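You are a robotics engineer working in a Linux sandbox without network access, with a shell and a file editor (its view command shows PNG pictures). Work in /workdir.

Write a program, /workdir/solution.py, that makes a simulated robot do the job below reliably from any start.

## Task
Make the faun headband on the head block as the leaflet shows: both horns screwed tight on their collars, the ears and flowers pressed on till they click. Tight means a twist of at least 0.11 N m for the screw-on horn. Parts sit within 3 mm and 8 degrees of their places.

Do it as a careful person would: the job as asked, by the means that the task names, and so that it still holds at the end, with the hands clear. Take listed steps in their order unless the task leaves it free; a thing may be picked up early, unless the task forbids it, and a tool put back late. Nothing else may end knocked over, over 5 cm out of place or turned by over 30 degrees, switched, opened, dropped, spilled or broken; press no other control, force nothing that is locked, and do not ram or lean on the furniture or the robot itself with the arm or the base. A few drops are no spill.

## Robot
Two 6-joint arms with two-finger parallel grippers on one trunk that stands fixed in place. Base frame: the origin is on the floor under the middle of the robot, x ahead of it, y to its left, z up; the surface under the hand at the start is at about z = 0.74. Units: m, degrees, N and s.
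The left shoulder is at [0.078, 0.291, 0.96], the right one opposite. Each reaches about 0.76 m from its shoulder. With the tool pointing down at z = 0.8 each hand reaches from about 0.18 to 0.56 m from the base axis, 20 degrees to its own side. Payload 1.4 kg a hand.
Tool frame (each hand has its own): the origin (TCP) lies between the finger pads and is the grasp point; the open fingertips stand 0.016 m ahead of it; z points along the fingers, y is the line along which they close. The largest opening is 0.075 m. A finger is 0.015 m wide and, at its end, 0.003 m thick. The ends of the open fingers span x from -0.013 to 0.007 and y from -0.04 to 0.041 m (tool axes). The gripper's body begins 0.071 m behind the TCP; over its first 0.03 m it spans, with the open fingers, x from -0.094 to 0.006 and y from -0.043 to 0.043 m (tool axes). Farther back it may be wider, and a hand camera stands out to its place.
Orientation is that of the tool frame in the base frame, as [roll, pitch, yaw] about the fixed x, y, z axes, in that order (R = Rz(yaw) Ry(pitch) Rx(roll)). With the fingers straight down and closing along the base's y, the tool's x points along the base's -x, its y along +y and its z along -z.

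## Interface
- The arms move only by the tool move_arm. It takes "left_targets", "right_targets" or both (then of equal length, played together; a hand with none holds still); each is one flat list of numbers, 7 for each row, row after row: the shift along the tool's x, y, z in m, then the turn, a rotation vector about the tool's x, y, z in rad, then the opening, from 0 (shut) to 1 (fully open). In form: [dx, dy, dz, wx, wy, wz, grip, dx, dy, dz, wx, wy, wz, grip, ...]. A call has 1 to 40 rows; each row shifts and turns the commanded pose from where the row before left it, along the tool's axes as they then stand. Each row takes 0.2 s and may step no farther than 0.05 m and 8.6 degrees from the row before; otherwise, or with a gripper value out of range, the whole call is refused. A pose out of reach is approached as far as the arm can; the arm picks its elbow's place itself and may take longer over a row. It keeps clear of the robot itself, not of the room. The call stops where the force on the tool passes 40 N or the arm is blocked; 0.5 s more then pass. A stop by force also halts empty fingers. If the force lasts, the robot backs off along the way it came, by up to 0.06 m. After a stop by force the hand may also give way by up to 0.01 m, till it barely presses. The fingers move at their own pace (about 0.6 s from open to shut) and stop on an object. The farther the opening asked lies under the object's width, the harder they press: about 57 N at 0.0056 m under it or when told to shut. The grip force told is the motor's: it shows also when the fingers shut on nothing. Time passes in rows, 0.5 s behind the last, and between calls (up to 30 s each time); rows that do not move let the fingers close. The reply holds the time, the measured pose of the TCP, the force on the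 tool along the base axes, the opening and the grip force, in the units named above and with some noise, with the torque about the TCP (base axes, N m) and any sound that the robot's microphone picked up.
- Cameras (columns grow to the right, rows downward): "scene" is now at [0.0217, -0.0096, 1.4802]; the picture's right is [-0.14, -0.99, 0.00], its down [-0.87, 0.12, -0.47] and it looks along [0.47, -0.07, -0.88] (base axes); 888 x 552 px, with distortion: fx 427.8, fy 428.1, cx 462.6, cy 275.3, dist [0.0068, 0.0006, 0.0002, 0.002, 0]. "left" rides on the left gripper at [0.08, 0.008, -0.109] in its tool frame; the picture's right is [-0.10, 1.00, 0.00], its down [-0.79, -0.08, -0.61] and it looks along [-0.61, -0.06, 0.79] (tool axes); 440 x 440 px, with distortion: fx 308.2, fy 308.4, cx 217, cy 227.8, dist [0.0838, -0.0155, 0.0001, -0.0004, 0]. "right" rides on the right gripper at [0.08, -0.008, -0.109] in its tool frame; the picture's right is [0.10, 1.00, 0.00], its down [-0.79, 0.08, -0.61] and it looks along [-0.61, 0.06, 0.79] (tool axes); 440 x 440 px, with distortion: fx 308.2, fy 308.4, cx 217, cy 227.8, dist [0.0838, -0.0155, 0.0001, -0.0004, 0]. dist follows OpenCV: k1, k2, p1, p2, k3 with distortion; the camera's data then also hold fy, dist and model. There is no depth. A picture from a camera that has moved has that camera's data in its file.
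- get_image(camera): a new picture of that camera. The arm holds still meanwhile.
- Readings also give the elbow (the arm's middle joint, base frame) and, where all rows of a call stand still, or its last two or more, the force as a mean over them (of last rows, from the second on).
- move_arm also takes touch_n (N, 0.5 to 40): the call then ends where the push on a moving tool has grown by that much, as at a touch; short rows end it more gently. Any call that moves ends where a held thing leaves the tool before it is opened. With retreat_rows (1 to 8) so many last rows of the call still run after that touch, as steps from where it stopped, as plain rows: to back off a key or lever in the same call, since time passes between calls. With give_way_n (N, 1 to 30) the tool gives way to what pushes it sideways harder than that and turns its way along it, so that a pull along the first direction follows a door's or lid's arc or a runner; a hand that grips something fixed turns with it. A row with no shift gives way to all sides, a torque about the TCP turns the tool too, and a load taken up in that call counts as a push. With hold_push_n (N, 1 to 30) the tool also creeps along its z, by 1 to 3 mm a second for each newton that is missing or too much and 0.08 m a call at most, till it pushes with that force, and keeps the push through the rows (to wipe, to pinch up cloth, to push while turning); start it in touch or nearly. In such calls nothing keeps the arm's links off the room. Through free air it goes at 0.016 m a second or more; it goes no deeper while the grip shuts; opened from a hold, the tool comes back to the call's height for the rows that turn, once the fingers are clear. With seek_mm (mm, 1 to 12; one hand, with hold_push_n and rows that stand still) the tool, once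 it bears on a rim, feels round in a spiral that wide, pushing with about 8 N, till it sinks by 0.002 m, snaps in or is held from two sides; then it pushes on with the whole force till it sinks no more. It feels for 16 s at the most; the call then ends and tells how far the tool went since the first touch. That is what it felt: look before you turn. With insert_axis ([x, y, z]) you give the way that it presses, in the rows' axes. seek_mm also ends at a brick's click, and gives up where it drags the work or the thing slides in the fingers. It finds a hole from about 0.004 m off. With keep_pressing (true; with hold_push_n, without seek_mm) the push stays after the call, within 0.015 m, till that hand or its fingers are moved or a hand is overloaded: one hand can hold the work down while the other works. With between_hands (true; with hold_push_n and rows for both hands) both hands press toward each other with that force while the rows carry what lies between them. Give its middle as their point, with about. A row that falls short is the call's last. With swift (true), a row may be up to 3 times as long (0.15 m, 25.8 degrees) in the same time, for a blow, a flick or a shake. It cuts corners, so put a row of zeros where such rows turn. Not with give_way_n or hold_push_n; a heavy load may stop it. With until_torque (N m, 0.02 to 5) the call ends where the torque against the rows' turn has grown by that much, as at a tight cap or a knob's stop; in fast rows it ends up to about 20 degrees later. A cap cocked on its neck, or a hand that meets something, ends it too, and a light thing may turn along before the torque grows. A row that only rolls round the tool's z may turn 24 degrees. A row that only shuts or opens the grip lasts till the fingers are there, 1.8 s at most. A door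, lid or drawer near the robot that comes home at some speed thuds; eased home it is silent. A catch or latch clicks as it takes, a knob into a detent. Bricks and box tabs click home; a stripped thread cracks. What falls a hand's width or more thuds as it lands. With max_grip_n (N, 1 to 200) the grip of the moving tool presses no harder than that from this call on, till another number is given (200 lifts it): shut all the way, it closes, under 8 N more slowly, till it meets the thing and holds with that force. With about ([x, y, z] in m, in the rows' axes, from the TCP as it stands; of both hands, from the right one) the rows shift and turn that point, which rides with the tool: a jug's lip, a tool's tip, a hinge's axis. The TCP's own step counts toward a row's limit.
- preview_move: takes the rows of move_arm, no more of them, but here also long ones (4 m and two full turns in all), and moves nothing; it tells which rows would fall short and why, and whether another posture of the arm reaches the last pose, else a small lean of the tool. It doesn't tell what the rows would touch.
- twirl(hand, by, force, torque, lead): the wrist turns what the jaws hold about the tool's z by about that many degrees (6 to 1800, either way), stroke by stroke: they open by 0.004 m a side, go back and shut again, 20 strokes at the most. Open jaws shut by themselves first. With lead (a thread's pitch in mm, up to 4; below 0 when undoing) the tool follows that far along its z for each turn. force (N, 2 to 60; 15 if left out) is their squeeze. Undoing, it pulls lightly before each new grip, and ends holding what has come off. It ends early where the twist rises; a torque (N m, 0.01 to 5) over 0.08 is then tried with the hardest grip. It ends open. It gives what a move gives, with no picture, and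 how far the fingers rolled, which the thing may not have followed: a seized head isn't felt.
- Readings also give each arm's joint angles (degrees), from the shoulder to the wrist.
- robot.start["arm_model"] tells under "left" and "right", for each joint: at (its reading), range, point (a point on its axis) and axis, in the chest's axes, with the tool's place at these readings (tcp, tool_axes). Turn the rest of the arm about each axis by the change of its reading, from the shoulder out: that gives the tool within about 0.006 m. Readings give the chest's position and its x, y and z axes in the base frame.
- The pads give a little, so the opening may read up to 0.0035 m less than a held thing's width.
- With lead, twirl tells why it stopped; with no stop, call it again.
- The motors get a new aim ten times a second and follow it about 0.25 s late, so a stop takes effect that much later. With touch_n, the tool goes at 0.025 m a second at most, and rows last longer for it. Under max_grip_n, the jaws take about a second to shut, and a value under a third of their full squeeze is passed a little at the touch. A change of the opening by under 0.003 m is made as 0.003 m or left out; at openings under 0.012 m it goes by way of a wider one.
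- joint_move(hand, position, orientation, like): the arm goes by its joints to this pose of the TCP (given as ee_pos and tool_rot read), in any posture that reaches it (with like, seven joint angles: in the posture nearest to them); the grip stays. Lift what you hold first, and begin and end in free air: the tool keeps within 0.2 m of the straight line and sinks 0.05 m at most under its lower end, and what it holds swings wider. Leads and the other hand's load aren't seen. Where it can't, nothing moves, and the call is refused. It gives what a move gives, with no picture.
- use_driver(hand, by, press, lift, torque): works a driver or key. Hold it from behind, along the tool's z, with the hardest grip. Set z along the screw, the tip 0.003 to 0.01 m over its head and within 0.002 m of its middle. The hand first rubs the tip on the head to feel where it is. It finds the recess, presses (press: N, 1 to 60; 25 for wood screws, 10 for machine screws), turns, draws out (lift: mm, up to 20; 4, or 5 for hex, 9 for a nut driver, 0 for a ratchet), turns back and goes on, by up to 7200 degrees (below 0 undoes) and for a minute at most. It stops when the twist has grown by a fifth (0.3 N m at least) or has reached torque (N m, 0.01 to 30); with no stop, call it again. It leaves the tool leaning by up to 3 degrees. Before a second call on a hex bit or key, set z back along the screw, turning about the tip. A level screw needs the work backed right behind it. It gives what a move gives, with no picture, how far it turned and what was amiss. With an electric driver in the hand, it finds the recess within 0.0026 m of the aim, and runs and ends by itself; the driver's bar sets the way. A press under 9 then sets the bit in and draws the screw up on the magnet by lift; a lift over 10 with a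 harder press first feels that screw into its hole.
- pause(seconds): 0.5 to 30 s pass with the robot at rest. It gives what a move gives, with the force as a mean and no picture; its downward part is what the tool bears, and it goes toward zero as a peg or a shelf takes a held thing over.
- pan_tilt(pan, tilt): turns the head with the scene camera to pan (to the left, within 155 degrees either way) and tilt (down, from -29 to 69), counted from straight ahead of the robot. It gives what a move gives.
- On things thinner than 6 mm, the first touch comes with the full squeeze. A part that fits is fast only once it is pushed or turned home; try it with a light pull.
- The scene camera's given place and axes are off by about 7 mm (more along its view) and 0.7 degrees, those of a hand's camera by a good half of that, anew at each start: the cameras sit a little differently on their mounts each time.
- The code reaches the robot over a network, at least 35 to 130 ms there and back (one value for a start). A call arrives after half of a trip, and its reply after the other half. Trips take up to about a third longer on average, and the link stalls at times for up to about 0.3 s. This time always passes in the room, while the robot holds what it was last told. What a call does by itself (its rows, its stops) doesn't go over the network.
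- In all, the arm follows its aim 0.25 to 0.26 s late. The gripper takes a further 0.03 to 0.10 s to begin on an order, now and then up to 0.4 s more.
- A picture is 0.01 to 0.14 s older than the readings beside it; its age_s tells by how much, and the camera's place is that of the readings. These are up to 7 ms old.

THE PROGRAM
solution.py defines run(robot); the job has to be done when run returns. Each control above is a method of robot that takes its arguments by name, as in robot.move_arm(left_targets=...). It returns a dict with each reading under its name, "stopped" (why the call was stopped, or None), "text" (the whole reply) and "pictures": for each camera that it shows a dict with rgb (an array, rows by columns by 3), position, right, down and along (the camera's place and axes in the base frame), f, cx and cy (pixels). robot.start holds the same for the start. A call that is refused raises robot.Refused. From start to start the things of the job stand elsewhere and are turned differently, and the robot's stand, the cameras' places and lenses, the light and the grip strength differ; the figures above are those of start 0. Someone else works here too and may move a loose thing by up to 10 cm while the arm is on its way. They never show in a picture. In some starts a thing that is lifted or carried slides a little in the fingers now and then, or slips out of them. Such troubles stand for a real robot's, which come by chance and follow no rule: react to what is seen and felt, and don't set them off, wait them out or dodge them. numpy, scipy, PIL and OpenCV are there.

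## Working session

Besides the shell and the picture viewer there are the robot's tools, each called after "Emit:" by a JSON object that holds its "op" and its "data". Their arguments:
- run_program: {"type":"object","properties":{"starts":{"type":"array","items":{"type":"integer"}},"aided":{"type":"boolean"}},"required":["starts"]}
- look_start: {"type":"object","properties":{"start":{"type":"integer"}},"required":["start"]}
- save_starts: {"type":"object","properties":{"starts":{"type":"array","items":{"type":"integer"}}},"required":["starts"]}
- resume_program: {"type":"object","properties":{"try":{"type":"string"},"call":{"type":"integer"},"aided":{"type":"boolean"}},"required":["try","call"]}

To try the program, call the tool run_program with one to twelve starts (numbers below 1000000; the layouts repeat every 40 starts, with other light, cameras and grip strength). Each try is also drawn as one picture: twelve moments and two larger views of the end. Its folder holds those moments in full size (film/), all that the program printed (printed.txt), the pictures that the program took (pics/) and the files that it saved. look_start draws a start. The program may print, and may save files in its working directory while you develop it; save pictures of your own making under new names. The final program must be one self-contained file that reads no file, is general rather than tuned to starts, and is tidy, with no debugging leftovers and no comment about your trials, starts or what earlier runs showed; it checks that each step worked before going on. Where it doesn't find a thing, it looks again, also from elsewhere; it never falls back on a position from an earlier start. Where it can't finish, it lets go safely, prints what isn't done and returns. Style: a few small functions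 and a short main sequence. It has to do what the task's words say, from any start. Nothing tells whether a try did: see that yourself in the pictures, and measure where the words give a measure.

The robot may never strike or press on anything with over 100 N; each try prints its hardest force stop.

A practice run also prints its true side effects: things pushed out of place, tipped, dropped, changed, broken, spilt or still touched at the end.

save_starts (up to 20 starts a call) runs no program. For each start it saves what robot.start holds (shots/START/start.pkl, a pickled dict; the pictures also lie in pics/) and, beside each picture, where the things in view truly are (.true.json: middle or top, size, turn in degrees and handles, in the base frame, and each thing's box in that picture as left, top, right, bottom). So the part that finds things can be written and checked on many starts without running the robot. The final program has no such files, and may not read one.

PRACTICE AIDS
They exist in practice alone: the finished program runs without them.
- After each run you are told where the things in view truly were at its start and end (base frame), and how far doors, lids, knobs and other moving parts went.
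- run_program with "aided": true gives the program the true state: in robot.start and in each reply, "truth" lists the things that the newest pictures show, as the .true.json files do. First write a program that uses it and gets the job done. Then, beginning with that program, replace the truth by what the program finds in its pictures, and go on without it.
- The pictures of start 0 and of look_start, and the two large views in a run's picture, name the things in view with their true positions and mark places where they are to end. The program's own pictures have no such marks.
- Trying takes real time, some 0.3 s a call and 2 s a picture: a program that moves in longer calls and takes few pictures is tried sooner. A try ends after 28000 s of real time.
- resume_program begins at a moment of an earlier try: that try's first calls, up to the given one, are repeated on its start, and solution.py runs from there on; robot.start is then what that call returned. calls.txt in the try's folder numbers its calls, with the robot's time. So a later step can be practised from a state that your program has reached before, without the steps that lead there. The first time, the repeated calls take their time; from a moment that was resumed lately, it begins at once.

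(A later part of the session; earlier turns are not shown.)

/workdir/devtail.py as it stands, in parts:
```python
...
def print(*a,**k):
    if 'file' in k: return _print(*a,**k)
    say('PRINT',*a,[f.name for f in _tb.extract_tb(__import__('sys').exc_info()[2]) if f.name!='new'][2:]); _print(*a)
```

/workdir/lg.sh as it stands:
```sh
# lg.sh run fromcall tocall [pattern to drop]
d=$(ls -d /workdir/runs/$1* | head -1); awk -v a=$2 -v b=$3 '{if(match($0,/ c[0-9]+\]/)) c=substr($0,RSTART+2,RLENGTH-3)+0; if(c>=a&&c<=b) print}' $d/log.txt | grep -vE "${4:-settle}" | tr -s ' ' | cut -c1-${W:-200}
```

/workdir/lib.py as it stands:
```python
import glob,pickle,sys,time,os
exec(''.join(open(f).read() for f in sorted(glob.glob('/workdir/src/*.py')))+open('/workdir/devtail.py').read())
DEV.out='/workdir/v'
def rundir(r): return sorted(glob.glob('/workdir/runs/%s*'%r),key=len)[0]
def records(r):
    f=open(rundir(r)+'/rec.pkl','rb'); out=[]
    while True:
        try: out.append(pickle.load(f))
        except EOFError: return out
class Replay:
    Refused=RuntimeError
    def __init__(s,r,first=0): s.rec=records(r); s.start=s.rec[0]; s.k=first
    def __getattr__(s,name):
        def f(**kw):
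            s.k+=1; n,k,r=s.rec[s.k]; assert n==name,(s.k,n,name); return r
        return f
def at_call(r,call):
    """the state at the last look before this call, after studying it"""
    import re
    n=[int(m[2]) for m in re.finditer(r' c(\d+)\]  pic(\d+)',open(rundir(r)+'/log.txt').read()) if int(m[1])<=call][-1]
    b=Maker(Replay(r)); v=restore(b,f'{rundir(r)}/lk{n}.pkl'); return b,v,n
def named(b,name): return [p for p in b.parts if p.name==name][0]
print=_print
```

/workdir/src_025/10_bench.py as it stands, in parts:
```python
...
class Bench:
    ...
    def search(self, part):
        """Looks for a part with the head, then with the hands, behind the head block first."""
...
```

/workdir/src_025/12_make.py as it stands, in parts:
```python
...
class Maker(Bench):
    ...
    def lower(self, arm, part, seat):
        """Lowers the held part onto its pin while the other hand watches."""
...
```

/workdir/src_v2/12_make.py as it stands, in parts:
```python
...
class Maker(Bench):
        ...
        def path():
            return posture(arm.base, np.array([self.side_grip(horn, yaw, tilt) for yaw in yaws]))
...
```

```bash
cd /workdir && cat > e1.py <<'E'
import glob,re,sys
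for d in sorted(glob.glob('runs/%s'%sys.argv[1])):
    out=[];on=False
    for l in open(d+'/log.txt'):
        l=re.sub(r' +',' ',l.strip()).replace('[ ','[')
        m=re.search(r'(LOWER|IS_HOME|TOUCH|PRESS|CHECKPOINT) (left|right) ear (.*)',l)
        if m:
            s=m[3].split('band')[0]
            if m[1]=='LOWER': out=[m[2][0]]; on=True
            if m[1]=='IS_HOME': out.append('H'+s[s.index('['):])
            if m[1]=='TOUCH': v=s[s.index('[')+1:-1].split(); out.append('y(%s %s %s) z(%s %s %s)'%tuple(v))
            if m[1]=='CHECKPOINT': print(d[5:8],d[14:],*out); on=False
        elif on and 'pushed' in l: out.append('*' if 'snap' in l else '.')
E
python e1.py '02[345]*' | cut -c1-190
```

```text
024 2 r H[-0.8 0.7 0.3 0.3 -0.3 1.9]  y(0.68 0.68 0.26) z(0.18 0.18 -0.97) * H[-0.4 0.3 1.4 -0.5 -0. 1. ] 
024 7 l H[-0.1 5.7 1. -0.4 -0. 2.3]  y(-0.68 0.7 -0.22) z(0.25 -0.07 -0.97) * H[2. 2.8 1.4 -0.6 -0.3 0.6] 
024 7 r H[-0.6 0.5 -2.5 0.2 0.1 1.7]  y(0.68 0.68 0.26) z(0.18 0.18 -0.97) * H[1. 0.7 -3.4 -0.5 -0. 0.3] 
025 0 l H[-1.8 6.3 -0.2 0.7 -0. 2.5]  y(-0.68 0.7 -0.22) z(0.25 -0.07 -0.97) * H[0.9 2.2 -0.3 -0.5 -0.2 0.6] 
025 0 r H[-1.5 -0. 0.1 0.6 0.3 1.8]  y(0.68 0.7 0.22) z(0.25 0.07 -0.97) * H[-0.3 0.3 -0.3 -0.5 0. 0.7] 
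025 1 l H[-0.3 5.3 1.2 -0. -0.1 2.2]  y(-0.68 0.68 -0.26) z(0.18 -0.18 -0.97) . . . . H[0.4 5.4 1.2 -0. -0.3 2.2] 
025 1 r H[-0.8 0.4 0.1 0.5 -0.1 1.7]  y(0.68 0.68 0.26) z(0.18 0.18 -0.97) * H[-0.8 0.3 0.9 -0.5 -0. 0.8] 
025 10 l H[0.9 5.3 1.2 -0.4 -0.2 2.3]  y(-0.68 0.68 -0.26) z(0.18 -0.18 -0.97) * H[2.6 1.8 1.8 -0.5 -0.1 0.5] 
025 10 r H[0.4 0.4 1.1 -0.2 0.3 1.3]  y(0.68 0.68 0.26) z(0.18 0.18 -0.97) H[2. 0.6 0.1 -0.6 0.1 0.1] 
025 12 l H[-0.3 5.5 0.2 -0. 0. 2.3]  y(-0.68 0.7 -0.22) z(0.25 -0.07 -0.97) * H[0.5 1.9 -0.2 -0.4 -0.1 0.4] 
025 12 r H[0.2 0.6 -0.3 0.3 -0.1 1.5]  y(0.68 0.68 0.26) z(0.18 0.18 -0.97) * H[-0.8 0.4 0.5 -0.4 0. 0.8] 
025 13 l H[-0.1 5.9 0.8 0. -0.4 2.3]  y(-0.68 0.7 -0.22) z(0.25 -0.07 -0.97) * H[0.7 2.5 -0.2 -0.6 -0.2 1. ] 
025 13 r H[-1.1 0.4 -0.1 -0.5 -0. 1.8]  y(0.68 0.68 0.26) z(0.18 0.18 -0.97) * H[-0.7 0.6 0.4 -0.6 -0. 1. ] 
025 18 l H[-0.5 5.9 1.3 -0.7 -0.2 2.5]  y(-0.68 0.7 -0.22) z(0.25 -0.07 -0.97) * H[0.3 2.1 -0.2 -0.6 -0. 1. ] 
025 18 r H[-2.8 0.2 0.2 0.9 -0.8 2. ]  y(0.68 0.7 0.22) z(0.25 0.07 -0.97) * H[-0.6 0.2 -1. -0.5 -0.1 1. ] 
025 2 l H[-0.9 2.6 -0.4 0. 1.7 3.9]  y(-0.68 0.7 -0.22) z(0.25 -0.07 -0.97) * H[-0. 0.8 0.3 -0.4 -0. 0.8] 
025 2 r H[-0.6 0.4 0.8 0.3 -0.2 1.5]  y(0.68 0.68 0.26) z(0.18 0.18 -0.97) * H[-0.4 0.2 2.3 -0.5 0. 0.7] 
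025 3 l H[-0.1 5.9 0.3 -0.1 -0.5 1.9]  y(-0.68 0.7 -0.22) z(0.25 -0.07 -0.97) . . . . H[-0.6 5.2 1.1 0.3 -0. 1.5] 
025 3 r H[-2.4 0.4 -0.2 0.5 -0.3 1.4]  y(0.68 -0.68 0.26) z(0.18 -0.18 -0.97) * H[-1.9 -0. 1.5 0.9 0.3 1. ] 
025 4 l H[-0.1 6. 0.5 0.4 -0.2 2.5]  y(-0.68 0.7 -0.22) z(0.25 -0.07 -0.97) * H[0.8 2.7 -0. -0.5 -0.2 1. ] 
025 4 r H[-0.2 0.5 1. -0.2 -0.1 1.5]  y(0.68 0.68 0.26) z(0.18 0.18 -0.97) * H[-0.7 0.8 2. -0.5 -0.1 0.7] 
025 5 r H[-0.5 0.5 -0.4 0.2 -0.7 1.6]  y(0.48 0.84 0.26) z(0.13 0.22 -0.97) * H[-0.7 1.2 2.5 -0.4 -0. 0.6] 
025 6 l H[-0.8 4.6 0.3 -0.2 -0.3 2.4]  y(-0.68 0.68 -0.26) z(0.18 -0.18 -0.97) * H[-0.5 1.9 0.2 -0.3 -0.3 0.8] 
025 6 r H[-0.3 0.7 2.3 0.4 -0.3 1.4]  y(0.68 0.68 0.26) z(0.18 0.18 -0.97) * H[-0.7 0.5 2.7 -0.4 -0.2 0.7] 
025 9 l H[0.8 0.7 -0.1 -0.1 0.5 2.5]  y(-0.68 0.7 -0.22) z(0.25 -0.07 -0.97) * H[0. 0.3 0.5 -0.5 0.2 0.9] 
025 9 r H[0.7 0.3 0.3 -0.1 -0.5 1.6]  y(0.68 0.68 0.26) z(0.18 0.18 -0.97) * H[0.1 0.1 0.7 -0.6 -0. 0.8] 
```

```bash
cd /workdir && cat om.py; grep -E " pic[0-9]+" runs/025_start3/log.txt | awk '{if(match($0,/ c[0-9]+\]/)) c=substr($0,RSTART+2,RLENGTH-3)+0; if(c>=950&&c<=973) print}' | cut -c1-70; python om.py 025_start1 2 600 264,266,267,263
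```

```text
import sys,cv2,glob,os
from mont import mont
d=sorted(glob.glob('/workdir/runs/%s*'%sys.argv[1]),key=len)[0]; cols=int(sys.argv[2]); n=int(sys.argv[3]); ims=[]
for a in sys.argv[4:]:
    lo,hi=a.split('-') if '-' in a else (a,a)
    for k in range(int(lo),int(hi)+1):
        for f in glob.glob(f'{d}/o{k:03d}*.jpg')[:1]:
            i=cv2.imread(f)
            if os.environ.get('CROP') and i.shape[0]==880: x0,y0,x1,y1=map(int,os.environ['CROP'].split(',')); i=i[y0:y1,x0:x1]
            i=cv2.resize(i,(n,n*i.shape[0]//i.shape[1]),interpolation=cv2.INTER_AREA); cv2.putText(i,str(k),(4,14),0,0.5,(0,255,255),1); ims.append(i)
mont(ims,cols)
[2138.5 c951]  pic223 left fix [ 0.1  0.1 -0.1  0.5 -0.3  0.4] head:0.
[2138.5 c952]  pic224 right fix [ 0.  0.  0.  0. -0.  0.] head:0.99 bo
[2153.0 c956]  pic225 left fix [ 0.  -0.1 -0.1  0.  -0.5 -0. ] head:0.
[2156.5 c959]  pic226 left fix [ 0.  -0.  -0.1 -0.1 -0.2 -0.2] head:0.
[2177.1 c971]  pic227 left fix [-0.  -0.1 -0.2 -0.8  0.2 -0.3] head:0.
[2177.1 c972]  pic228 right fix [-0. -0. -0.  0. -0. -0.] Traceback (most recent call last):
  File "/workdir/om.py", line 6, in <module>
    for k in range(int(lo),int(hi)+1):
                   ~~~^^^^
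ValueError: invalid literal for int() with base 10: '264,266,267,263'
```

```bash
cd /workdir && CROP=220,220,660,660 python om.py 025_start1 2 560 263-264 266-267
```

```text
(no output)
```

View /workdir/v/m.png

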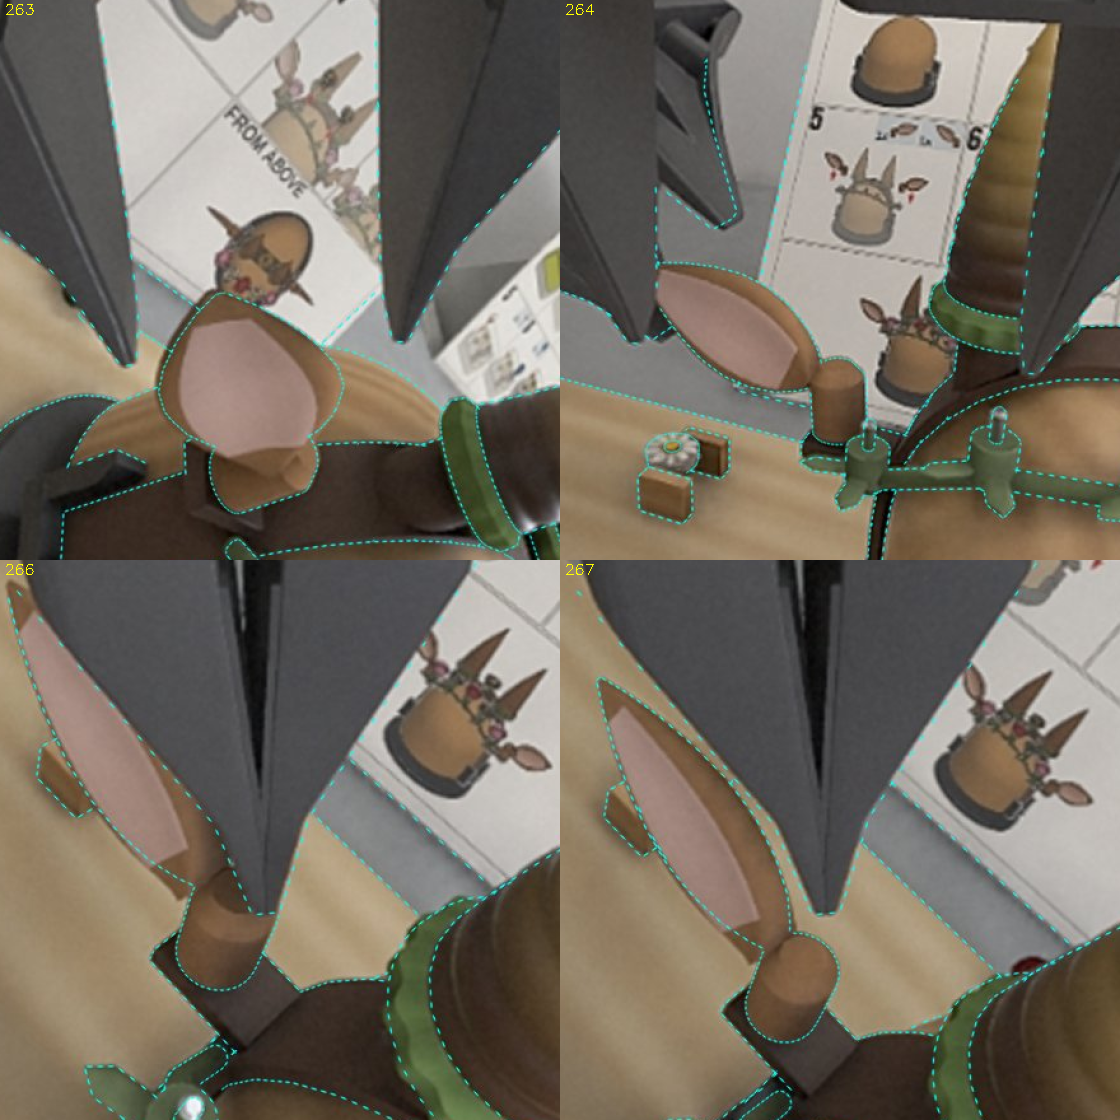

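```bash
cd /workdir && cat > e2.py <<'E'
from lib import *
import collections
C=collections.Counter()
for d in sorted(glob.glob('runs/025*')):
    for n,kw,r in records(os.path.basename(d))[1:]:
        if isinstance(r,str): continue
        for l in r['text'].splitlines():
            if l.lower().startswith('heard'): C[n,l[:70]]+=1
for k,v in C.most_common(): print(v,k)
E
python e2.py; W=150 sh lg.sh 025_start4 925 1110 "settle| pic| force \[|fingers|PLAN| off "
```

```text
86 ('move_arm', 'heard: snap')
1 ('joint_move', 'heard: thud, thud')
1 ('move_arm', 'heard: thud')
1 ('move_arm', 'heard: thud, thud')
1 ('move_arm', 'heard: thud, thud, thud')
[2161.4 c943] pushed [ 0.88 -0.03 -2.87] [-1.72 -1.7 -9.54] [-0.3 0.4 0.2] 
[2161.4 c945] LOWER left daisy None [-3.4 -5.7 0.6 -0.6 -0.6 3. ] band [-0.6 -0.2 0.1 0. -0.5 -0.3] head [-0.2 0.1 0. ]
[2166.9 c947] pushed [ 4.14 -0.15 -13.37] [-1.13 1.67 -0.17] [0.3 0.1 0.4] 
[2171.2 c949] pushed [ 6.51 -0.24 -21.01] [-2.56 0.47 -0.4 ] [0. 0.2 0.4] 
[2174.5 c950] TEXT move_arm stopped in row 11 (right hand): the arm was blocked; the commanded pose is now the measured one ['stopped in row 11 (right
[2176.0 c952] PRINT left daisy: the right arm was stopped in row 11 (right hand): the arm was blocked; the commanded pose is now the measured one ['ca
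[2229.9 c980] pushed [ 0.86 -0.04 -2.87] [ 1.82 0.16 -0.31] [ 0. -0.7 -0.2] 
[2243.8 c988] pushed [ 0.86 -0.04 -2.87] [ 0.51 0.35 -2.09] [ 0.3 -0.5 0. ] 
[2264.9 c1003] pushed [ 0.86 -0.04 -2.87] [ 0.94 0.68 -1.1 ] [ 0.1 -0.7 -0. ] 
[2285.1 c1017] pushed [ 0.86 -0.05 -2.87] [ 0.37 0.67 -1.22] [ 0.2 -0.5 -0. ] 
[2288.9 c1020] PRINT left daisy: it does not go onto its pin ['carry', 'set_on', 'lower']
[2341.9 c1049] pushed [ 0.86 -0.04 -2.87] [-1.16 2.39 -2.2 ] [ 0.5 -0.4 0.2] 
[2380.5 c1076] pushed [ 0.86 -0.03 -2.87] [ 0.98 -1.34 -3.04] [-0. -0.1 -0.1] 
[2411.9 c1098] pushed [ 0.87 -0.03 -2.87] [ 0.61 -1.38 -7.71] [-0.5 -0.1 -0.4] 
[2411.9 c1100] LOWER left daisy None [ 0.7 2.2 46.3 0.5 -1.2 2.1] band [-0.1 -0.3 -0.2 -0.1 0.6 -0.1] head [-0. 0.3 0.1]
[2417.6 c1102] pushed [ 4.04 -0.15 -13.4 ] [0.42 0.58 0.11] [-0. 0.1 -0.1] 
[2421.7 c1104] pushed [ 6.35 -0.24 -21.06] [-0.61 0.89 0.3 ] [-0.3 0.3 0. ] 
[2426.0 c1106] pushed [ 8.66 -0.33 -28.72] [-1.12 -0.08 -1.1 ] [0.1 0.1 0. ] 
[2430.8 c1108] pushed [ 9.82 -0.37 -32.55] [-0.29 0.35 0.66] [ 0.2 -0.2 0.1] 
[2430.8 c1108] PRESS left daisy None [ 0.9 2.2 46.4 -1.2 0.5 2. ] band [-0.1 -0.3 -0.2 -0.1 0.6 -0.1] head [-0. 0.3 0.1]
```

```bash
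cd /workdir && cat > e3.py <<'E'
import glob,re,sys
for d in sorted(glob.glob('runs/%s'%sys.argv[1])):
    out=[];on=False
    for l in open(d+'/log.txt'):
        l=re.sub(r' +',' ',l.strip()).replace('[ ','[').replace(' ]',']')
        m=re.search(r'(LOWER|IS_HOME|TOUCH|PRESS|CHECKPOINT) (%s) (.*)'%sys.argv[2],l)
        if m:
            s=m[3].split('band')[0]
            def o(): v=s[s.index('[')+1:s.index(']')].split(); return '['+' '.join(v[:2]+v[3:])+']'
            if m[1]=='LOWER': out+=[m[2][:7],'L'+o()]; on=True
            if m[1]=='IS_HOME': out.append('H'+o())
            if m[1]=='TOUCH': out.append('POKE')
            if m[1]=='CHECKPOINT': print(d[5:8],d[14:],*out); on=False; out=[]
        elif on and 'pushed' in l: out.append(('*' if 'snap' in l else '.')+l.split('] [')[1].split()[2])
E
python e3.py '025*' '\w+ daisy|sunflower' | cut -c1-200;  W=150 sh lg.sh 025_start4 1108 1180 "settle| pic| force \[|fingers|PLAN| off "
```

```text
025 0 left da L[3.6 -0.3 -0.9 -0.7 1.9] *-2.13 H[3. -0.2 -1.1 -0.4 0.5]
025 0 right d L[-0.5 -3.1 0.5 0.2 2.3] *-1.07 H[-2. -3.3 0.1 0.5 1.2]
025 0 sunflow L[1.5 -0.9 -1.6 -0.1 1.8] *-0.88 H[1.3 -0.8 -1.8 0.4 0.6]
025 1 left da L[3. -1. 0.1 0.1 2.2] *-0.6 H[0.1 0.1 -1.1 -0. 1.2]
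025 1 right d L[-2.7 0.5 0.6 0.6 2.1] *-1.62 H[-0.8 -0.2 0. 0.4 1.5]
025 1 sunflow L[2.7 0.9 -0.8 -0.4 3.8] .0.04 .0.19 *-5.24 H[-2. 0.1 -0.3 -0.1 0.4]
025 10 left da L[-0.3 0.5 0.1 0.1 2.9] *-0.32 H[-2.2 0.9 -0.1 -0.1 1.]
025 10 right d L[2.9 -2.7 0.2 0.2 2.6] *-0.88 H[-0.7 0.9 -0.5 0.4 0.8]
025 10 sunflow L[3.6 -0.7 -1.3 -0.2 2.1] *-0.29 H[-0.8 0.2 -1.6 0. 0.8]
025 12 left da L[-5.1 -3.2 -0.1 0.1 2.7] *-2.06 H[-0.1 -1. -1.6 -0.3 1.6]
025 12 right d L[-3.5 0.8 0.2 0.3 2.4] *-1.85 H[-1.4 1.2 -0.1 0.4 1.2]
025 12 sunflow L[1.2 1.5 -1.3 0.2 2.6] .-0.16 *-0.61 H[-0.6 -0.2 -1.7 0.1 1.]
025 13 left da L[-3.8 2.6 -0.1 0.2 2.8] *-2.44 H[-2.1 0.5 -0.4 0.2 1.2]
025 13 right d L[7.9 0.4 -0.5 -0.3 -0.3] *-0.69 H[2.6 -0.7 -0.3 -0.1 -0.4]
025 13 sunflow L[2.6 0.4 -1.3 -0.7 2.] *-0.89 H[0.2 -0.1 -1.7 -0.8 0.6]
025 18 left da L[-3.5 -2.6 0.7 -0.1 3.8] *-0.78 H[-5. -2.9 0.1 0.1 1.4]
025 3 left da L[4.7 -1.4 -0.1 0.2 0.4] *-0.8 H[-1.5 -0.6 0.5 0.4 0.]
025 3 right d L[1.5 0.1 -0.7 -1. 3.4] *-1.09 H[-2.6 -2.1 -0.6 -0.7 1.4]
025 3 sunflow L[1.5 -0.5 -1.1 -0.1 1.9] *-0.92 H[0.4 0.1 -1.9 -0.1 0.8]
025 4 left da L[-3.4 -5.7 -0.6 -0.6 3.] .-0.17 .-0.4 .-0.31 .-2.09 .-1.1 .-1.22 .-2.2 .-3.04 .-7.71 left da L[0.7 2.2 0.5 -1.2 2.1] .0.11 .0.3 .-1.1 .0.66 H[-1.1 3.2 -0.1 0.1 1.8] POKE .0.62 .-0.19 .-
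025 4 right d L[-0.3 -1.7 0.7 -0.1 2.] *-1.33 H[-0.4 -0.7 -0.5 -0.6 1.3]
025 4 sunflow L[0. 0.9 -1.9 -0.1 2.2] *-1.28 H[1.6 -0. -2. -0.5 0.8]
025 5 left da L[4.8 -0.4 -0. 0.3 1.8] *-1.19 H[-1. 1. -0.1 0.2 0.5]
025 5 right d L[-3.2 0.1 -0.3 -0.3 2.5] *-0.75 H[-4.1 -0.6 -0.6 0. 1.6]
025 5 sunflow L[-0.1 -0.4 1.4 -0.1 2.6] *-1.31 H[-1.7 1.1 1.1 -0.1 0.3]
025 6 POKE right d L[0.5 -0.6 1.3 -1.3 5.3] .0.02 .0.17 .-7.36 .-2.03 .-1.19 .-1.43 .-12.62 right d L[1.9 -0.4 -0.3 0.1 -1.6] *-1.76 H[0.9 0.2 -1. -0.2 -0.]
025 6 left da L[1.9 -1.1 0.4 0.1 1.8] *-0.45 H[-2.3 0.8 0.9 0.2 0.2]
025 6 sunflow L[0.4 0.2 0.2 0. 2.4] .-0.22 .-0.01 *-13.38 H[1.6 0. -0.3 -0. -0.8]
025 9 left da L[2.1 -0.3 -0.1 0.2 0.9] *-0.97 H[-1.6 0.4 0.4 0. 0.1]
025 9 right d L[-1.8 -0.2 0.2 0.3 2.] *-1.34 H[-0.7 -2. -0.3 0.5 1.1]
025 9 sunflow L[2.8 -1.9 0.1 -0. 2.2] *-1.01 H[2.6 -2.4 -0.1 -0. 0.3]
[2430.8 c1108] pushed [ 9.82 -0.37 -32.55] [-0.29 0.35 0.66] [ 0.2 -0.2 0.1] 
[2430.8 c1108] PRESS left daisy None [ 0.9 2.2 46.4 -1.2 0.5 2. ] band [-0.1 -0.3 -0.2 -0.1 0.6 -0.1] head [-0. 0.3 0.1]
[2433.7 c1112] IS_HOME left daisy True [-1.1 3.2 45.4 -0.1 0.1 1.8] band [ 0.3 -0.3 -0.2 -0.2 0.7 -0.2] head [0. 0.4 0.1]
[2433.7 c1112] TOUCH left daisy left 0 [ 0.25 -0.93 0.26 0.07 -0.25 -0.97]
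[2466.4 c1127] pushed [ 3.56 -0.15 -13.54] [ 0.42 -0.01 0.62] [ 0.1 -0.3 0. ] 
[2469.7 c1129] pushed [ 5.6 -0.23 -21.27] [ 0.46 -0.11 -0.19] [-0. -0.1 0. ] 
[2473.1 c1131] pushed [ 7.64 -0.32 -29.01] [ 0.3 -0.29 -0.33] [-0.1 -0.1 -0. ] 
[2476.6 c1133] pushed [ 8.66 -0.36 -32.88] [-0.12 -0.15 -0.09] [ 0.2 0.1 -0. ] 
[2476.6 c1133] PRESS left daisy None [-0.9 3.7 45.6 -0.1 -0.2 1.8] band [ 0.3 -0.3 -0.1 -0.1 0.7 -0.2] head [-0.2 0.2 0.1]
[2478.6 c1136] IS_HOME left daisy True [-1. 4.4 45.3 -0.4 -0.5 2. ] band [ 0.4 -0.3 0.1 -0. 0.6 -0.1] head [-0.3 0.2 -0. ]
[2478.6 c1136] CHECKPOINT left daisy cpu 528 min 67
[2497.3 c1142] adopt [] missing ['right daisy'] top 0.12
[2497.3 c1142] PRINT right daisy: it is not where it was ['inspect']
[2504.6 c1144] adopt [] missing ['right daisy'] top 0
[2504.6 c1144] adopt [('right daisy', 584.0, -337.0, 754.0, 65)] missing [] top 0.21
[2516.2 c1148] adopt [] missing ['right daisy'] top 0.04
[2516.2 c1148] PRINT right daisy: it is not where it was ['inspect']
[2525.0 c1150] adopt [] missing ['right daisy'] top 0
[2525.0 c1150] adopt [] missing ['right daisy'] top 0.13
[2533.5 c1153] adopt [] missing ['right daisy'] top 0
[2533.5 c1153] adopt [] missing ['right daisy'] top 0.13
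[2539.0 c1155] adopt [] missing ['right daisy'] top 0
[2539.0 c1155] adopt [] missing ['right daisy'] top 0.15
[2550.9 c1158] adopt [] missing ['right daisy'] top 0
[2550.9 c1158] adopt [] missing ['right daisy'] top 0.14
[2556.0 c1160] adopt [] missing ['right daisy'] top 0
[2556.0 c1160] adopt [('right daisy', 335.0, 37.0, 750.0, 59)] missing [] top 0.53
[2575.3 c1165] adopt [('right daisy', 334.0, 37.0, 750.0, 60)] missing [] top 0.32
[2596.6 c1176] GRABBED right daisy left [-0.4 1. 1. 0.2 0.6 -0.8]
```

```bash
cd /workdir && for d in runs/025_start*; do grep -E "TWIST" $d/log.txt | grep True | sed "s/^/${d#runs/025_start} /" | tr -s ' ' | cut -c1-170; done; cat w6.py; python w6.py 025_start0 | head -50 | cut -c1-120
```

```text
0 [1137.8 c566] TWIST 0.28 True [0.75] [ 0.7 -0. -0.1 0.4 0.9 0.4] 30.6
0 [1680.2 c801] TWIST 0.28 True [0.3] [1. 0.1 0.1 0.1 1.3 0.5] 31.5
1 [1273.0 c578] TWIST 0.28 True [0.49] [0.7 0.1 0.3 0.1 1.1 0.1] 31.0
1 [2571.6 c1298] TWIST 0.22 True [0.7] [ 0.8 0.3 -0.1 0.3 -0.5 0.1] 31.2
10 [ 949.7 c429] TWIST 0.28 True [0.78] [ 0.8 -0.2 0.3 -0.9 0.4 0.8] 31.7
10 [1889.0 c886] TWIST 0.28 True [0.98] [ 0.8 0.2 0.2 0. 0.6 -0.1] 31.0
12 [1204.4 c554] TWIST 0.28 True [0.43] [ 0.9 -0.3 0.3 -0.4 -0.7 0.4] 31.1
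12 [1803.2 c811] TWIST 0.28 True [0.18, 0.41] [ 1.7 -0.1 0.8 -0.1 0.8 0.6] 31.1
13 [1489.6 c639] TWIST 0.28 True [0.13, 0.17, 0.15, 0.14, 0.15, 0.19, 0.11, 0.08, 0.18, 0.16, 0.17, 0.14, 0.17, 0.28] [13.1 -0.5 2.8 -1.2 2.2 0.7] 31.2
18 [1292.4 c618] TWIST 0.28 True [0.85] [ 0.8 -0.2 0.1 -0.4 0.4 0.4] 31.7
18 [1936.3 c865] TWIST 0.28 True [0.16, 0.11, 0.84] [ 2.7 -0.2 -0. -0.2 1.6 0.4] 32.0
2 [1482.5 c782] TWIST 0.28 True [0.48] [ 0.9 -0. 0.4 0.4 -0.4 0.4] 31.2
2 [2020.2 c1002] TWIST 0.28 True [0.99] [ 0.7 -0.3 -0.2 0.8 0.9 -0.1] 29.4
3 [1408.5 c663] TWIST 0.28 True [0.45] [ 0.9 0. -0.1 0. 1.2 -0.1] 31.2
3 [1910.5 c853] TWIST 0.28 True [0.24, 0.37] [ 1.6 -0.4 0.1 -0.6 1.8 0.4] 31.2
4 [ 820.6 c366] TWIST 0.28 True [0.13, -0.04, 0.12, 0.12, 0.38] [ 4.4 -0.3 1. 0. 2. 0.9] 30.7
4 [1398.0 c593] TWIST 0.28 True [0.18, 0.13, 0.2, 0.42] [ 3.4 -0.3 -0.1 0. 2.1 0. ] 31.0
5 [1657.9 c905] TWIST 0.28 True [0.16, 0.09, 0.16, 0.12, 0.04, 0.1, 0.63] [ 6. -0.8 0.9 -0.1 2.2 0.4] 30.9
5 [2214.1 c1162] TWIST 0.28 True [0.17, 0.24, 0.17, 0.42] [ 3.7 -0.7 0.3 -0.2 1.3 1.2] 30.9
6 [ 881.8 c394] TWIST 0.28 True [0.03, 0.23, 0.2, 0.31] [ 3.7 -0.1 1. 0.1 2.5 0.3] 30.5
6 [1619.8 c653] TWIST 0.28 True [0.02, 0.0, 0.01, 0.03, 0.01, 0.0, 0.13, 0.08, 0.47] [ 7.9 -0.8 1.6 -1.3 4.7 0.5] 30.5
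9 [ 913.1 c383] TWIST 0.28 True [0.42] [ 0.7 -0.1 0.4 -0.4 -0.1 0.4] 31.0
9 [1429.9 c592] TWIST 0.28 True [0.2, 0.88] [ 1.6 0.1 -0.4 -0.1 2.3 -0.3] 32.0
from lib import *
import re
for run in sys.argv[1:]:
    b=Maker(Replay(run)); last=None; sh=[]
    for l in open(rundir(run)+'/log.txt'):
        if m:=re.search(r'\]  pic(\d+)',l): n=int(m[1]); line=l
        if m:=re.search(r'horn as \S+ (\S+)',l): sh.append(m[1][1:])
        if 'TWIST' in l: print('T' if 'True' in l else 'F',end=' ')
        if m:=re.search(r'STAYED_BEHIND (\w+ horn) (\w+) \[(.*?)\]',l):
            name=m[1]; v=restore(b,f'{rundir(run)}/lk{n}.pkl'); h=named(b,name); o=list(map(float,m[3].split()))
            if name!=last: print('\n',run,name,n); last=name; cnt=0
            ts=[t for t in DEV.truth if 'horn' in t['name'] and np.linalg.norm(1000*np.array(t['centre'])-h.centre)<40]; cnt+=1
            ty=round((ts[0]['yaw']+90+180)%360-180) if ts else 0
            if cnt<19: print(f'{ty}:{(o[2]-ty+180)%360-180:.0f}z{o[5]}'+('('+'v'.join(sh)+')' if sh else ''),end=' ')
            sh=[]

 025_start0 left horn 106
172:-5z5.4 40:-7z5.2 -92:-3z4.7 167:-36z4.4 42:-47z4.0 -89:-40z3.8 168:-72z3.9(.37v.6) 45:-83z3.5 -76:-92z3.1(.62v.48) F
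 025_start0 right horn 159
154:-16z5.6 22:-21z5.0 -107:-8z5.0 118:-7z4.4 -7:-10z3.7 -134:-16z3.8(.33v.64) 93:-8z3.5(.4v.72) -37:-4z3.1(.52v.83) -16
```

```bash
cd /workdir && grep -nE "adopt|PRINT|CHECKPOINT" runs/025_start0/log.txt | tr -s ' ' | sed 's/missing.*top/top/' | cut -c1-700 | awk 'NR<=2 || (NR>=22 && NR<=62)' | cut -c1-650 | awk 'NR<=2{print;next}{print substr($0,1,130)}'
```

```text
1:[ 16.3 c8] adopt [('headband', 540.0, 230.0, 816.0, 0)] top 0.69
2:[ 16.3 c8] adopt [('left collar', 593.0, -189.0, 759.0, 16), ('right collar', 475.0, -434.0, 759.0, 14), ('right horn', 456.0, -284.0, 763.0, 97), ('left horn', 626.0, 138.0, 760.0, 88), ('left ear', 355.0, 254.0, 756.0, 76), ('right ear', 540.0, -241.0, 755.0, 87), ('left pink rose', 384.0, -193.0, 762.0, 4), ('right pink rose', 468.0, -342.0, 760.0, 64), ('left daisy', 339.0, 129.0, 752.0, 1), ('right daisy', 750.0, -244.0, 753.0, 91), ('sunflower', 473.0, 295.0, 764.0, 142), ('red rose', 461.0, 157.0, 762.0, 2)] top 1.0
596:[2102.7 c971] adopt [('right ear', 489.0, -290.0, 751.0, 90)] top 0.91
621:[2242.3 c1014] adopt [('right ear', 506.0, 349.0, 754.0, 89)] top 0.5
665:[2341.2 c1064] CHECKPOINT right ear cpu 426 min 71
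668:[2351.5 c1069] adopt [('left pink rose', 368.0, -196.0, 759.0, 2)] top 0.94
703:[2421.0 c1106] CHECKPOINT left pink rose cpu 441 min 73
706:[2439.4 c1111] adopt [] top 0.89
707:[2439.4 c1111] PRINT right pink rose: it is not where it was ['inspect']
709:[2446.6 c1113] adopt [] top 0
710:[2446.6 c1113] adopt [] top -0.0
712:[2452.9 c1115] adopt [] top 0
713:[2452.9 c1115] adopt [] top 0
715:[2464.3 c1119] adopt [] top 0
716:[2464.3 c1119] adopt [] top 0
718:[2473.8 c1122] adopt [] top 0
719:[2473.8 c1122] adopt [] top 0.0
721:[2478.2 c1124] adopt [] top 0
722:[2478.2 c1124] adopt [] top 0
724:[2488.6 c1127] adopt [] top 0
725:[2488.6 c1127] adopt [] top 0
727:[2496.4 c1130] adopt [] top 0
728:[2496.4 c1130] adopt [] top -0.08
730:[2503.6 c1133] adopt [] top 0
731:[2503.6 c1133] adopt [] top 0
733:[2509.9 c1136] adopt [] top 0
734:[2509.9 c1136] adopt [] top -0.04
735:[2509.9 c1136] PRINT right pink rose: it is nowhere to be seen ['search']
737:[2513.2 c1138] adopt [] top 0
738:[2513.2 c1138] adopt [] top 0.04
740:[2519.6 c1140] adopt [] top 0
741:[2519.6 c1140] adopt [] top 0
743:[2530.0 c1143] adopt [] top 0
744:[2530.0 c1143] adopt [] top 0
746:[2539.6 c1146] adopt [] top 0
747:[2539.6 c1146] adopt [] top 0.0
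749:[2543.9 c1148] adopt [] top 0
750:[2543.9 c1148] adopt [] top 0
752:[2553.8 c1151] adopt [] top 0
753:[2553.8 c1151] adopt [] top 0
755:[2561.7 c1154] adopt [] top 0
756:[2561.7 c1154] adopt [] top 0.1
758:[2568.8 c1157] adopt [] top 0
```

```bash
cd /workdir && W=170 sh lg.sh 025_start5 1165 1290 " pic| force \[| off " | sed 's/missing.*top/top/' | head -48; echo; W=190 sh lg.sh 025_start13 170 196 " force \[| off |settle" | sed 's/missing.*top/top/'
```

```text
[2218.0 c1167] IS_HOME right horn True [ 0.1 -1.1 -4. -0.5 1.2 0.4] band [-0.5 0.1 -0.1 -0.1 -0.1 -0.1] head [-0.4 -0.8 -1.2]
[2218.0 c1167] CHECKPOINT right horn cpu 275 min 61
[2232.2 c1172] adopt [('left ear', 219.0, 289.0, 754.0, 88)] top 0.84
[2232.2 c1172] TOUCH left ear left 37 [-0.22 -0.24 0.94 -0.97 0.08 -0.21]
[2254.4 c1175] settle left True 0 [3.2 2.77 1.38] [-2.7 0.9 0.4]
[2265.3 c1183] settle left False 5 [-1.7 0.19 -1.74] [-0.7 -1.5 -0.1]
[2270.9 c1184] fingers left (0, 30) -> 16.5 26.7
[2274.0 c1186] PRINT left ear: the fingers missed it ['grab', 'pinch']
[2282.1 c1191] adopt [('left ear', 214.0, 287.0, 754.0, 89)] top 0.8
[2282.1 c1191] TOUCH left ear left 37 [-0.22 -0.45 0.86 -0.97 0.1 -0.2 ]
[2301.5 c1194] settle left True 0 [-0.16 0.69 2.17] [ 0. 0.8 -0.4]
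[2306.7 c1198] settle left True 1 [-0.37 -0.26 0.37] [-0.8 0. 0. ]
[2312.3 c1199] fingers left (0, 30) -> 14.1 26.6
[2315.4 c1201] PRINT left ear: the fingers missed it ['grab', 'pinch']
[2324.9 c1206] adopt [('left ear', 206.0, 285.0, 753.0, 84)] top 0.39
[2324.9 c1206] TOUCH left ear left 37 [-0.16 -0.68 0.71 -0.95 -0.1 -0.3 ]
[2348.0 c1209] settle left True 0 [ 1.15 -2.9 1.04] [ 2.2 0.4 -0.3]
[2359.1 c1217] settle left False 5 [-2.12 0.32 -0.38] [ 0.2 0.7 -0.1]
[2361.7 c1218] fingers left (0, 30) -> 0.0 19.2
[2365.1 c1220] PRINT left ear: the fingers missed it ['grab', 'pinch']
[2374.9 c1227] adopt [('left ear', 194.0, 280.0, 751.0, 80)] top 0.56
[2374.9 c1227] TOUCH left ear left 37 [-0.22 -0.5 0.84 -0.94 -0.12 -0.32]
[2390.6 c1230] PRINT left ear: it is not where it was ['grab', 'pinch']
[2411.3 c1240] adopt [('left ear', 194.0, 281.0, 753.0, 87)] top 0.49
[2411.3 c1240] TOUCH left ear left 37 [-0.16 -0.68 0.71 -0.95 -0.1 -0.3 ]
[2437.7 c1244] PRINT left ear: it is not where it was ['grab', 'pinch']
[2453.1 c1250] adopt [('left ear', 194.0, 281.0, 752.0, 86)] top 0.52
[2453.1 c1250] TOUCH left ear left 37 [-0.16 -0.68 0.71 -0.95 -0.1 -0.3 ]
[2478.5 c1254] PRINT left ear: it is not where it was ['grab', 'pinch']
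[2494.1 c1260] adopt [('left ear', 194.0, 281.0, 752.0, 86)] top 0.5
[2494.1 c1260] TOUCH left ear left 37 [-0.16 -0.68 0.71 -0.95 -0.1 -0.3 ]
[2520.7 c1264] PRINT left ear: it is not where it was ['grab', 'pinch']
[2530.1 c1269] adopt [('left ear', 193.0, 281.0, 752.0, 86)] top 0.49
[2530.1 c1269] TOUCH left ear left 37 [-0.16 -0.68 0.71 -0.95 -0.1 -0.3 ]
[2548.3 c1272] PRINT left ear: it is not where it was ['grab', 'pinch']
[2552.7 c1275] PRINT FAILED Trouble('the left ear could not be fitted') []
[2552.7 c1275] 
[2574.9 c1282] adopt [('right ear', 427.0, -50.0, 750.0, 90)] top 0.85
[2574.9 c1282] PLAN right ear right w22 [-0.97 0.26 0. ] table | left w22 [-0.71 -0.71 0. ] air | right w37 [-0.26 0.86 -0.45] seat 0
[2603.1 c1286] settle right True 0 [ 1.31 -1.14 -0.51] [-1.1 -0.5 0.8]

[ 372.9 c171] pic67 left fix [ 0. -0. -0. -0. 0. -0.] head:0.89 board:0.91 headband:0.88 Lcollar:0.96 Rcollar:0.96
[ 372.9 c172] pic68 right fix [-0.1 0. -0. 0.1 0.4 0.1] head:0.96 board:0.96 headband:0.91 Lcollar:0.82 Rcollar:0.95
[ 372.9 c172] IS_HOME right collar True [-0.8 -0.6 45.4 0.3 0.5 0.9] band [ 0.1 0.1 0.1 -0.1 0.1 -0.3] head [ 0.2 0.3 -0.2]
[ 372.9 c172] CHECKPOINT right collar cpu 78 min 9
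[ 384.9 c176] pic69 right fix [-0.4 0.6 0.1 2.2 1.5 3.1] head:0.96 board:0.96 Lhorn:0.95 Rdaisy:0.83
[ 398.5 c179] pic70 left fix [ 0.3 0.5 -0.1 2.9 -1.9 1.1] head:1.00 board:0.53 Lhorn:0.91 red rose:0.96
[ 398.5 c179] adopt [('left horn', 282.0, 9.0, 754.0, 94)] top 0.75
[ 398.5 c179] PLAN left horn left w32 [ 0.26 -0.97 -0. ] table | left w32 [ 0.48 -0.84 -0.26] seat 0
[ 420.6 c182] pic71 left fix [ 0.3 0.2 -0.2 1.4 -1.3 0.8] board:0.89 Lhorn:0.92
[ 423.8 c185] pic72 left fix [ 0.1 0.1 0. 0.4 -1. 0.1] board:0.88 Lhorn:0.94
[ 428.2 c188] fingers left (0, 30) -> 32.3 27.0
[ 430.2 c189] TEXT move_arm stopped in row 7 (left hand): the held thing left the tool; the commanded pose is now the measured one ['stopped in row 7 (left hand): the held thing left the too
[ 431.0 c190] TEXT joint_move None ['heard: thud, thud']
[ 431.8 c191] PRINT left horn: the left arm was stopped in row 7 (left hand): the held thing left the tool; the commanded pose is now the measured one ['grab', 'line', 'follow', 'send']
[ 439.1 c193] pic73 scene fix [ 0.1 -0.1 -0. 0.8 1. 0.5] head:0.97 board:0.96 headband:0.83 Lcollar:0.99 Rcollar:0.99 Rhorn:0.98 Lear:0.93 Rear:0.97 Lpink rose:0.85 Rpink rose:0.86 Ldaisy:0.
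[ 439.1 c193] adopt [] top 0
[ 439.1 c193] adopt [('left horn', 327.0, 401.0, 767.0, 97)] top 0.38
[ 452.3 c196] pic74 left fix [-0. -0.3 0.1 -0.8 -0.3 -0.6] board:0.94 Lhorn:0.42 Lpink rose:0.46 sunflower:0.25
```

```bash
cd /workdir && cat > e4.py <<'E'
from lib import *
import re
for d in sorted(glob.glob('runs/0[12]*')):
    if not os.path.exists(d+'/log.txt'): continue
    L=open(d+'/log.txt').read().splitlines()
    for i,l in enumerate(L):
        if 'TEXT' in l and 'held thing left' in l:
            c=int(re.search(r' c(\d+)\]',l)[1]); pr=next((x for x in L[i:i+8] if 'PRINT' in x),'PRINT ?: [')
            name=pr.split('PRINT ')[1].split(':')[0]
            try:
                R=records(os.path.basename(d)); k=[k for k,x in enumerate(R[1:],1) if not isinstance(x[2],str) and x[2].get('stopped') and 'held thing' in x[2]['stopped'] and abs(x[2]['t']-float(l[1:7]))<.2][0]
                r=R[k][2]; s='left' if 'left hand' in l else 'right'; info=(r[s+'_ee_pos'],r[s+'_width'],R[k+1][2].get(s+'_width'))
            except Exception as e: info=repr(e)[:30]
            ad=[re.search(r"\('%s', (.*?)\)"%name,x) for x in L[i:i+60] if 'adopt' in x] if name!='?' else []; ad=[a[1] for a in ad if a]
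            print(d[5:],c,name,pr[pr.rindex('['):][:30],info,'thud'*any('thud' in x for x in L[i:i+3]),ad[1:2])
E
python e4.py | cut -c1-220; ls runs/025_start13/ | grep -v -E "^(o|lk|ck)[0-9]"
```

```text
021_start14 920 left horn ['grab', 'line', 'follow', 'se FileNotFoundError(2, 'No such   ['334.0, 145.0, 759.0, 112']
023_start2 383 right horn ['grab', 'line', 'follow', 'se ([0.4308, -0.2293, 0.7969], 0.0102, 0.0)  []
023_start7 202 left horn ['grab', 'line', 'follow', 'se ([0.4532, -0.1561, 0.8007], 0.0071, 0.0)  ['454.0, -137.0, 758.0, 100']
024_start2 638 left ear ['grab', 'pinch'] ([0.6141, 0.2035, 0.7768], 0.0, 0.033)  ['452.0, -203.0, 752.0, 91']
024_start7 368 ? [ ([0.4736, 0.1753, 0.9191], 0.0, 0.0)  []
024_start7 482 right horn ['grab', 'line', 'follow', 'se ([0.522, -0.2404, 0.803], 0.0126, 0.0)  ['554.0, -229.0, 757.0, 96']
025_start10 1055 right ear ['carry', 'go', 'follow', 'sen ([0.4246, 0.219, 0.8542], 0.0, 0.0)  ['421.0, 222.0, 754.0, 91']
025_start13 189 left horn ['grab', 'line', 'follow', 'se ([0.2807, -0.0368, 0.7894], 0.0274, 0.0072) thud ['325.0, 412.0, 789.0, 5']
025_start18 644 right horn ['carry', 'set_down', 'go', 'f ([0.508, -0.2885, 0.7959], 0.0083, 0.0007)  ['488.0, -273.0, 759.0, 114']
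025_start6 417 right horn ['carry', 'set_down', 'go', 'f ([0.3072, -0.3074, 0.8685], 0.0, 0.0)  ['222.0, -356.0, 759.0, 98']
calls.txt
film
film.png
log.txt
pics
printed.txt
rec.pkl
solution.py
tones.pkl
```

```bash
cd /workdir && python om.py 025_start13 2 600 70-73; cat > e5.py <<'E'
from lib import *
run,c0,c1=sys.argv[1],int(sys.argv[2]),int(sys.argv[3]); s=sys.argv[4]
for k,(n,kw,r) in enumerate(records(run)[1:],1):
    if c0<=k<=c1 and n!='get_image': print(k,n,len(kw.get(s+'_targets',[]))//7,kw.get('max_grip_n'),r['t'],r[s+'_ee_pos'],r[s+'_tool_rot'],r[s+'_width'],r[s+'_finger_force'],r[s+'_ft_force'])
E
python e5.py 025_start13 183 192 left; python e5.py 024_start7 479 483 right; python e5.py 025_start18 638 645 right
```

```text
183 joint_move 0 None 421.8 [0.2773, -0.0402, 0.797] [172.2, 8.0, 73.6] 0.0426 0.1 [0.4, 0.6, -1.1]
184 move_arm 7 None 423.8 [0.2809, -0.0391, 0.7694] [173.5, 7.9, 73.8] 0.0426 0.1 [-0.6, 0.1, 0.0]
186 move_arm 4 None 425.5 [0.2826, -0.0415, 0.7678] [172.7, 8.6, 73.7] 0.0426 0.1 [0.2, -2.2, -0.2]
187 move_arm 4 None 426.9 [0.282, -0.0396, 0.7674] [173.6, 8.8, 73.6] 0.0426 0.0 [-0.5, 0.1, -0.9]
188 move_arm 1 30 428.2 [0.2821, -0.0394, 0.7673] [173.6, 8.8, 73.6] 0.0323 27.0 [-1.8, 2.3, 0.4]
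189 move_arm 7 None 430.2 [0.2807, -0.0368, 0.7894] [174.0, 8.4, 73.6] 0.0274 0.0 [0.0, -0.8, -0.7]
190 joint_move 0 None 431.0 [0.2803, -0.0369, 0.789] [174.0, 8.4, 73.6] 0.0072 0.0 [0.0, -0.5, -1.0]
191 joint_move 0 None 431.8 [0.2803, -0.0369, 0.7891] [174.0, 8.4, 73.6] 0.0 0.1 [0.1, -0.6, -0.8]
192 move_arm 32 None 439.1 [0.2433, 0.5427, 1.0462] [-178.7, 19.1, -126.3] 0.0 0.0 [1.0, 0.8, 1.8]
479 move_arm 4 None 1209.9 [0.5182, -0.2411, 0.7748] [-167.1, -27.8, -88.7] 0.0445 0.1 [2.7, 2.5, -0.9]
480 move_arm 4 None 1211.3 [0.5186, -0.2408, 0.7747] [-167.5, -27.9, -87.9] 0.0445 0.0 [-0.4, 1.1, -0.1]
481 move_arm 1 30 1213.0 [0.5189, -0.2409, 0.7747] [-167.4, -27.9, -87.9] 0.032 28.3 [1.0, 1.0, -0.4]
482 move_arm 7 None 1215.0 [0.522, -0.2404, 0.803] [-166.5, -27.6, -88.4] 0.0126 0.0 [-0.7, 0.1, -1.2]
483 joint_move 0 None 1215.9 [0.5218, -0.2399, 0.8028] [-166.5, -27.5, -88.3] 0.0 0.1 [0.2, -0.3, -0.5]
638 move_arm 4 None 1351.2 [0.466, -0.3738, 0.7738] [162.1, 18.8, -123.5] 0.0428 0.6 [7.2, -2.4, 1.9]
639 move_arm 4 None 1352.7 [0.4657, -0.3741, 0.7737] [162.0, 18.8, -123.5] 0.0428 0.3 [1.3, -0.2, 3.1]
640 move_arm 4 None 1354.2 [0.4657, -0.3737, 0.7737] [161.9, 18.6, -124.0] 0.0428 0.2 [3.1, -1.9, 2.5]
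641 move_arm 1 30 1355.4 [0.4667, -0.3752, 0.7741] [162.3, 18.7, -123.9] 0.032 26.8 [1.6, -1.1, 1.3]
642 move_arm 7 None 1357.4 [0.4653, -0.3749, 0.796] [162.1, 18.6, -124.0] 0.0317 26.9 [1.2, -0.6, -0.9]
644 move_arm 10 None 1377.6 [0.508, -0.2885, 0.7959] [159.2, 17.4, -149.0] 0.0083 0.0 [-0.1, -0.4, 2.2]
645 joint_move 0 None 1378.4 [0.5085, -0.2891, 0.796] [159.3, 17.5, -149.1] 0.0007 0.1 [0.3, -0.1, 0.4]
```

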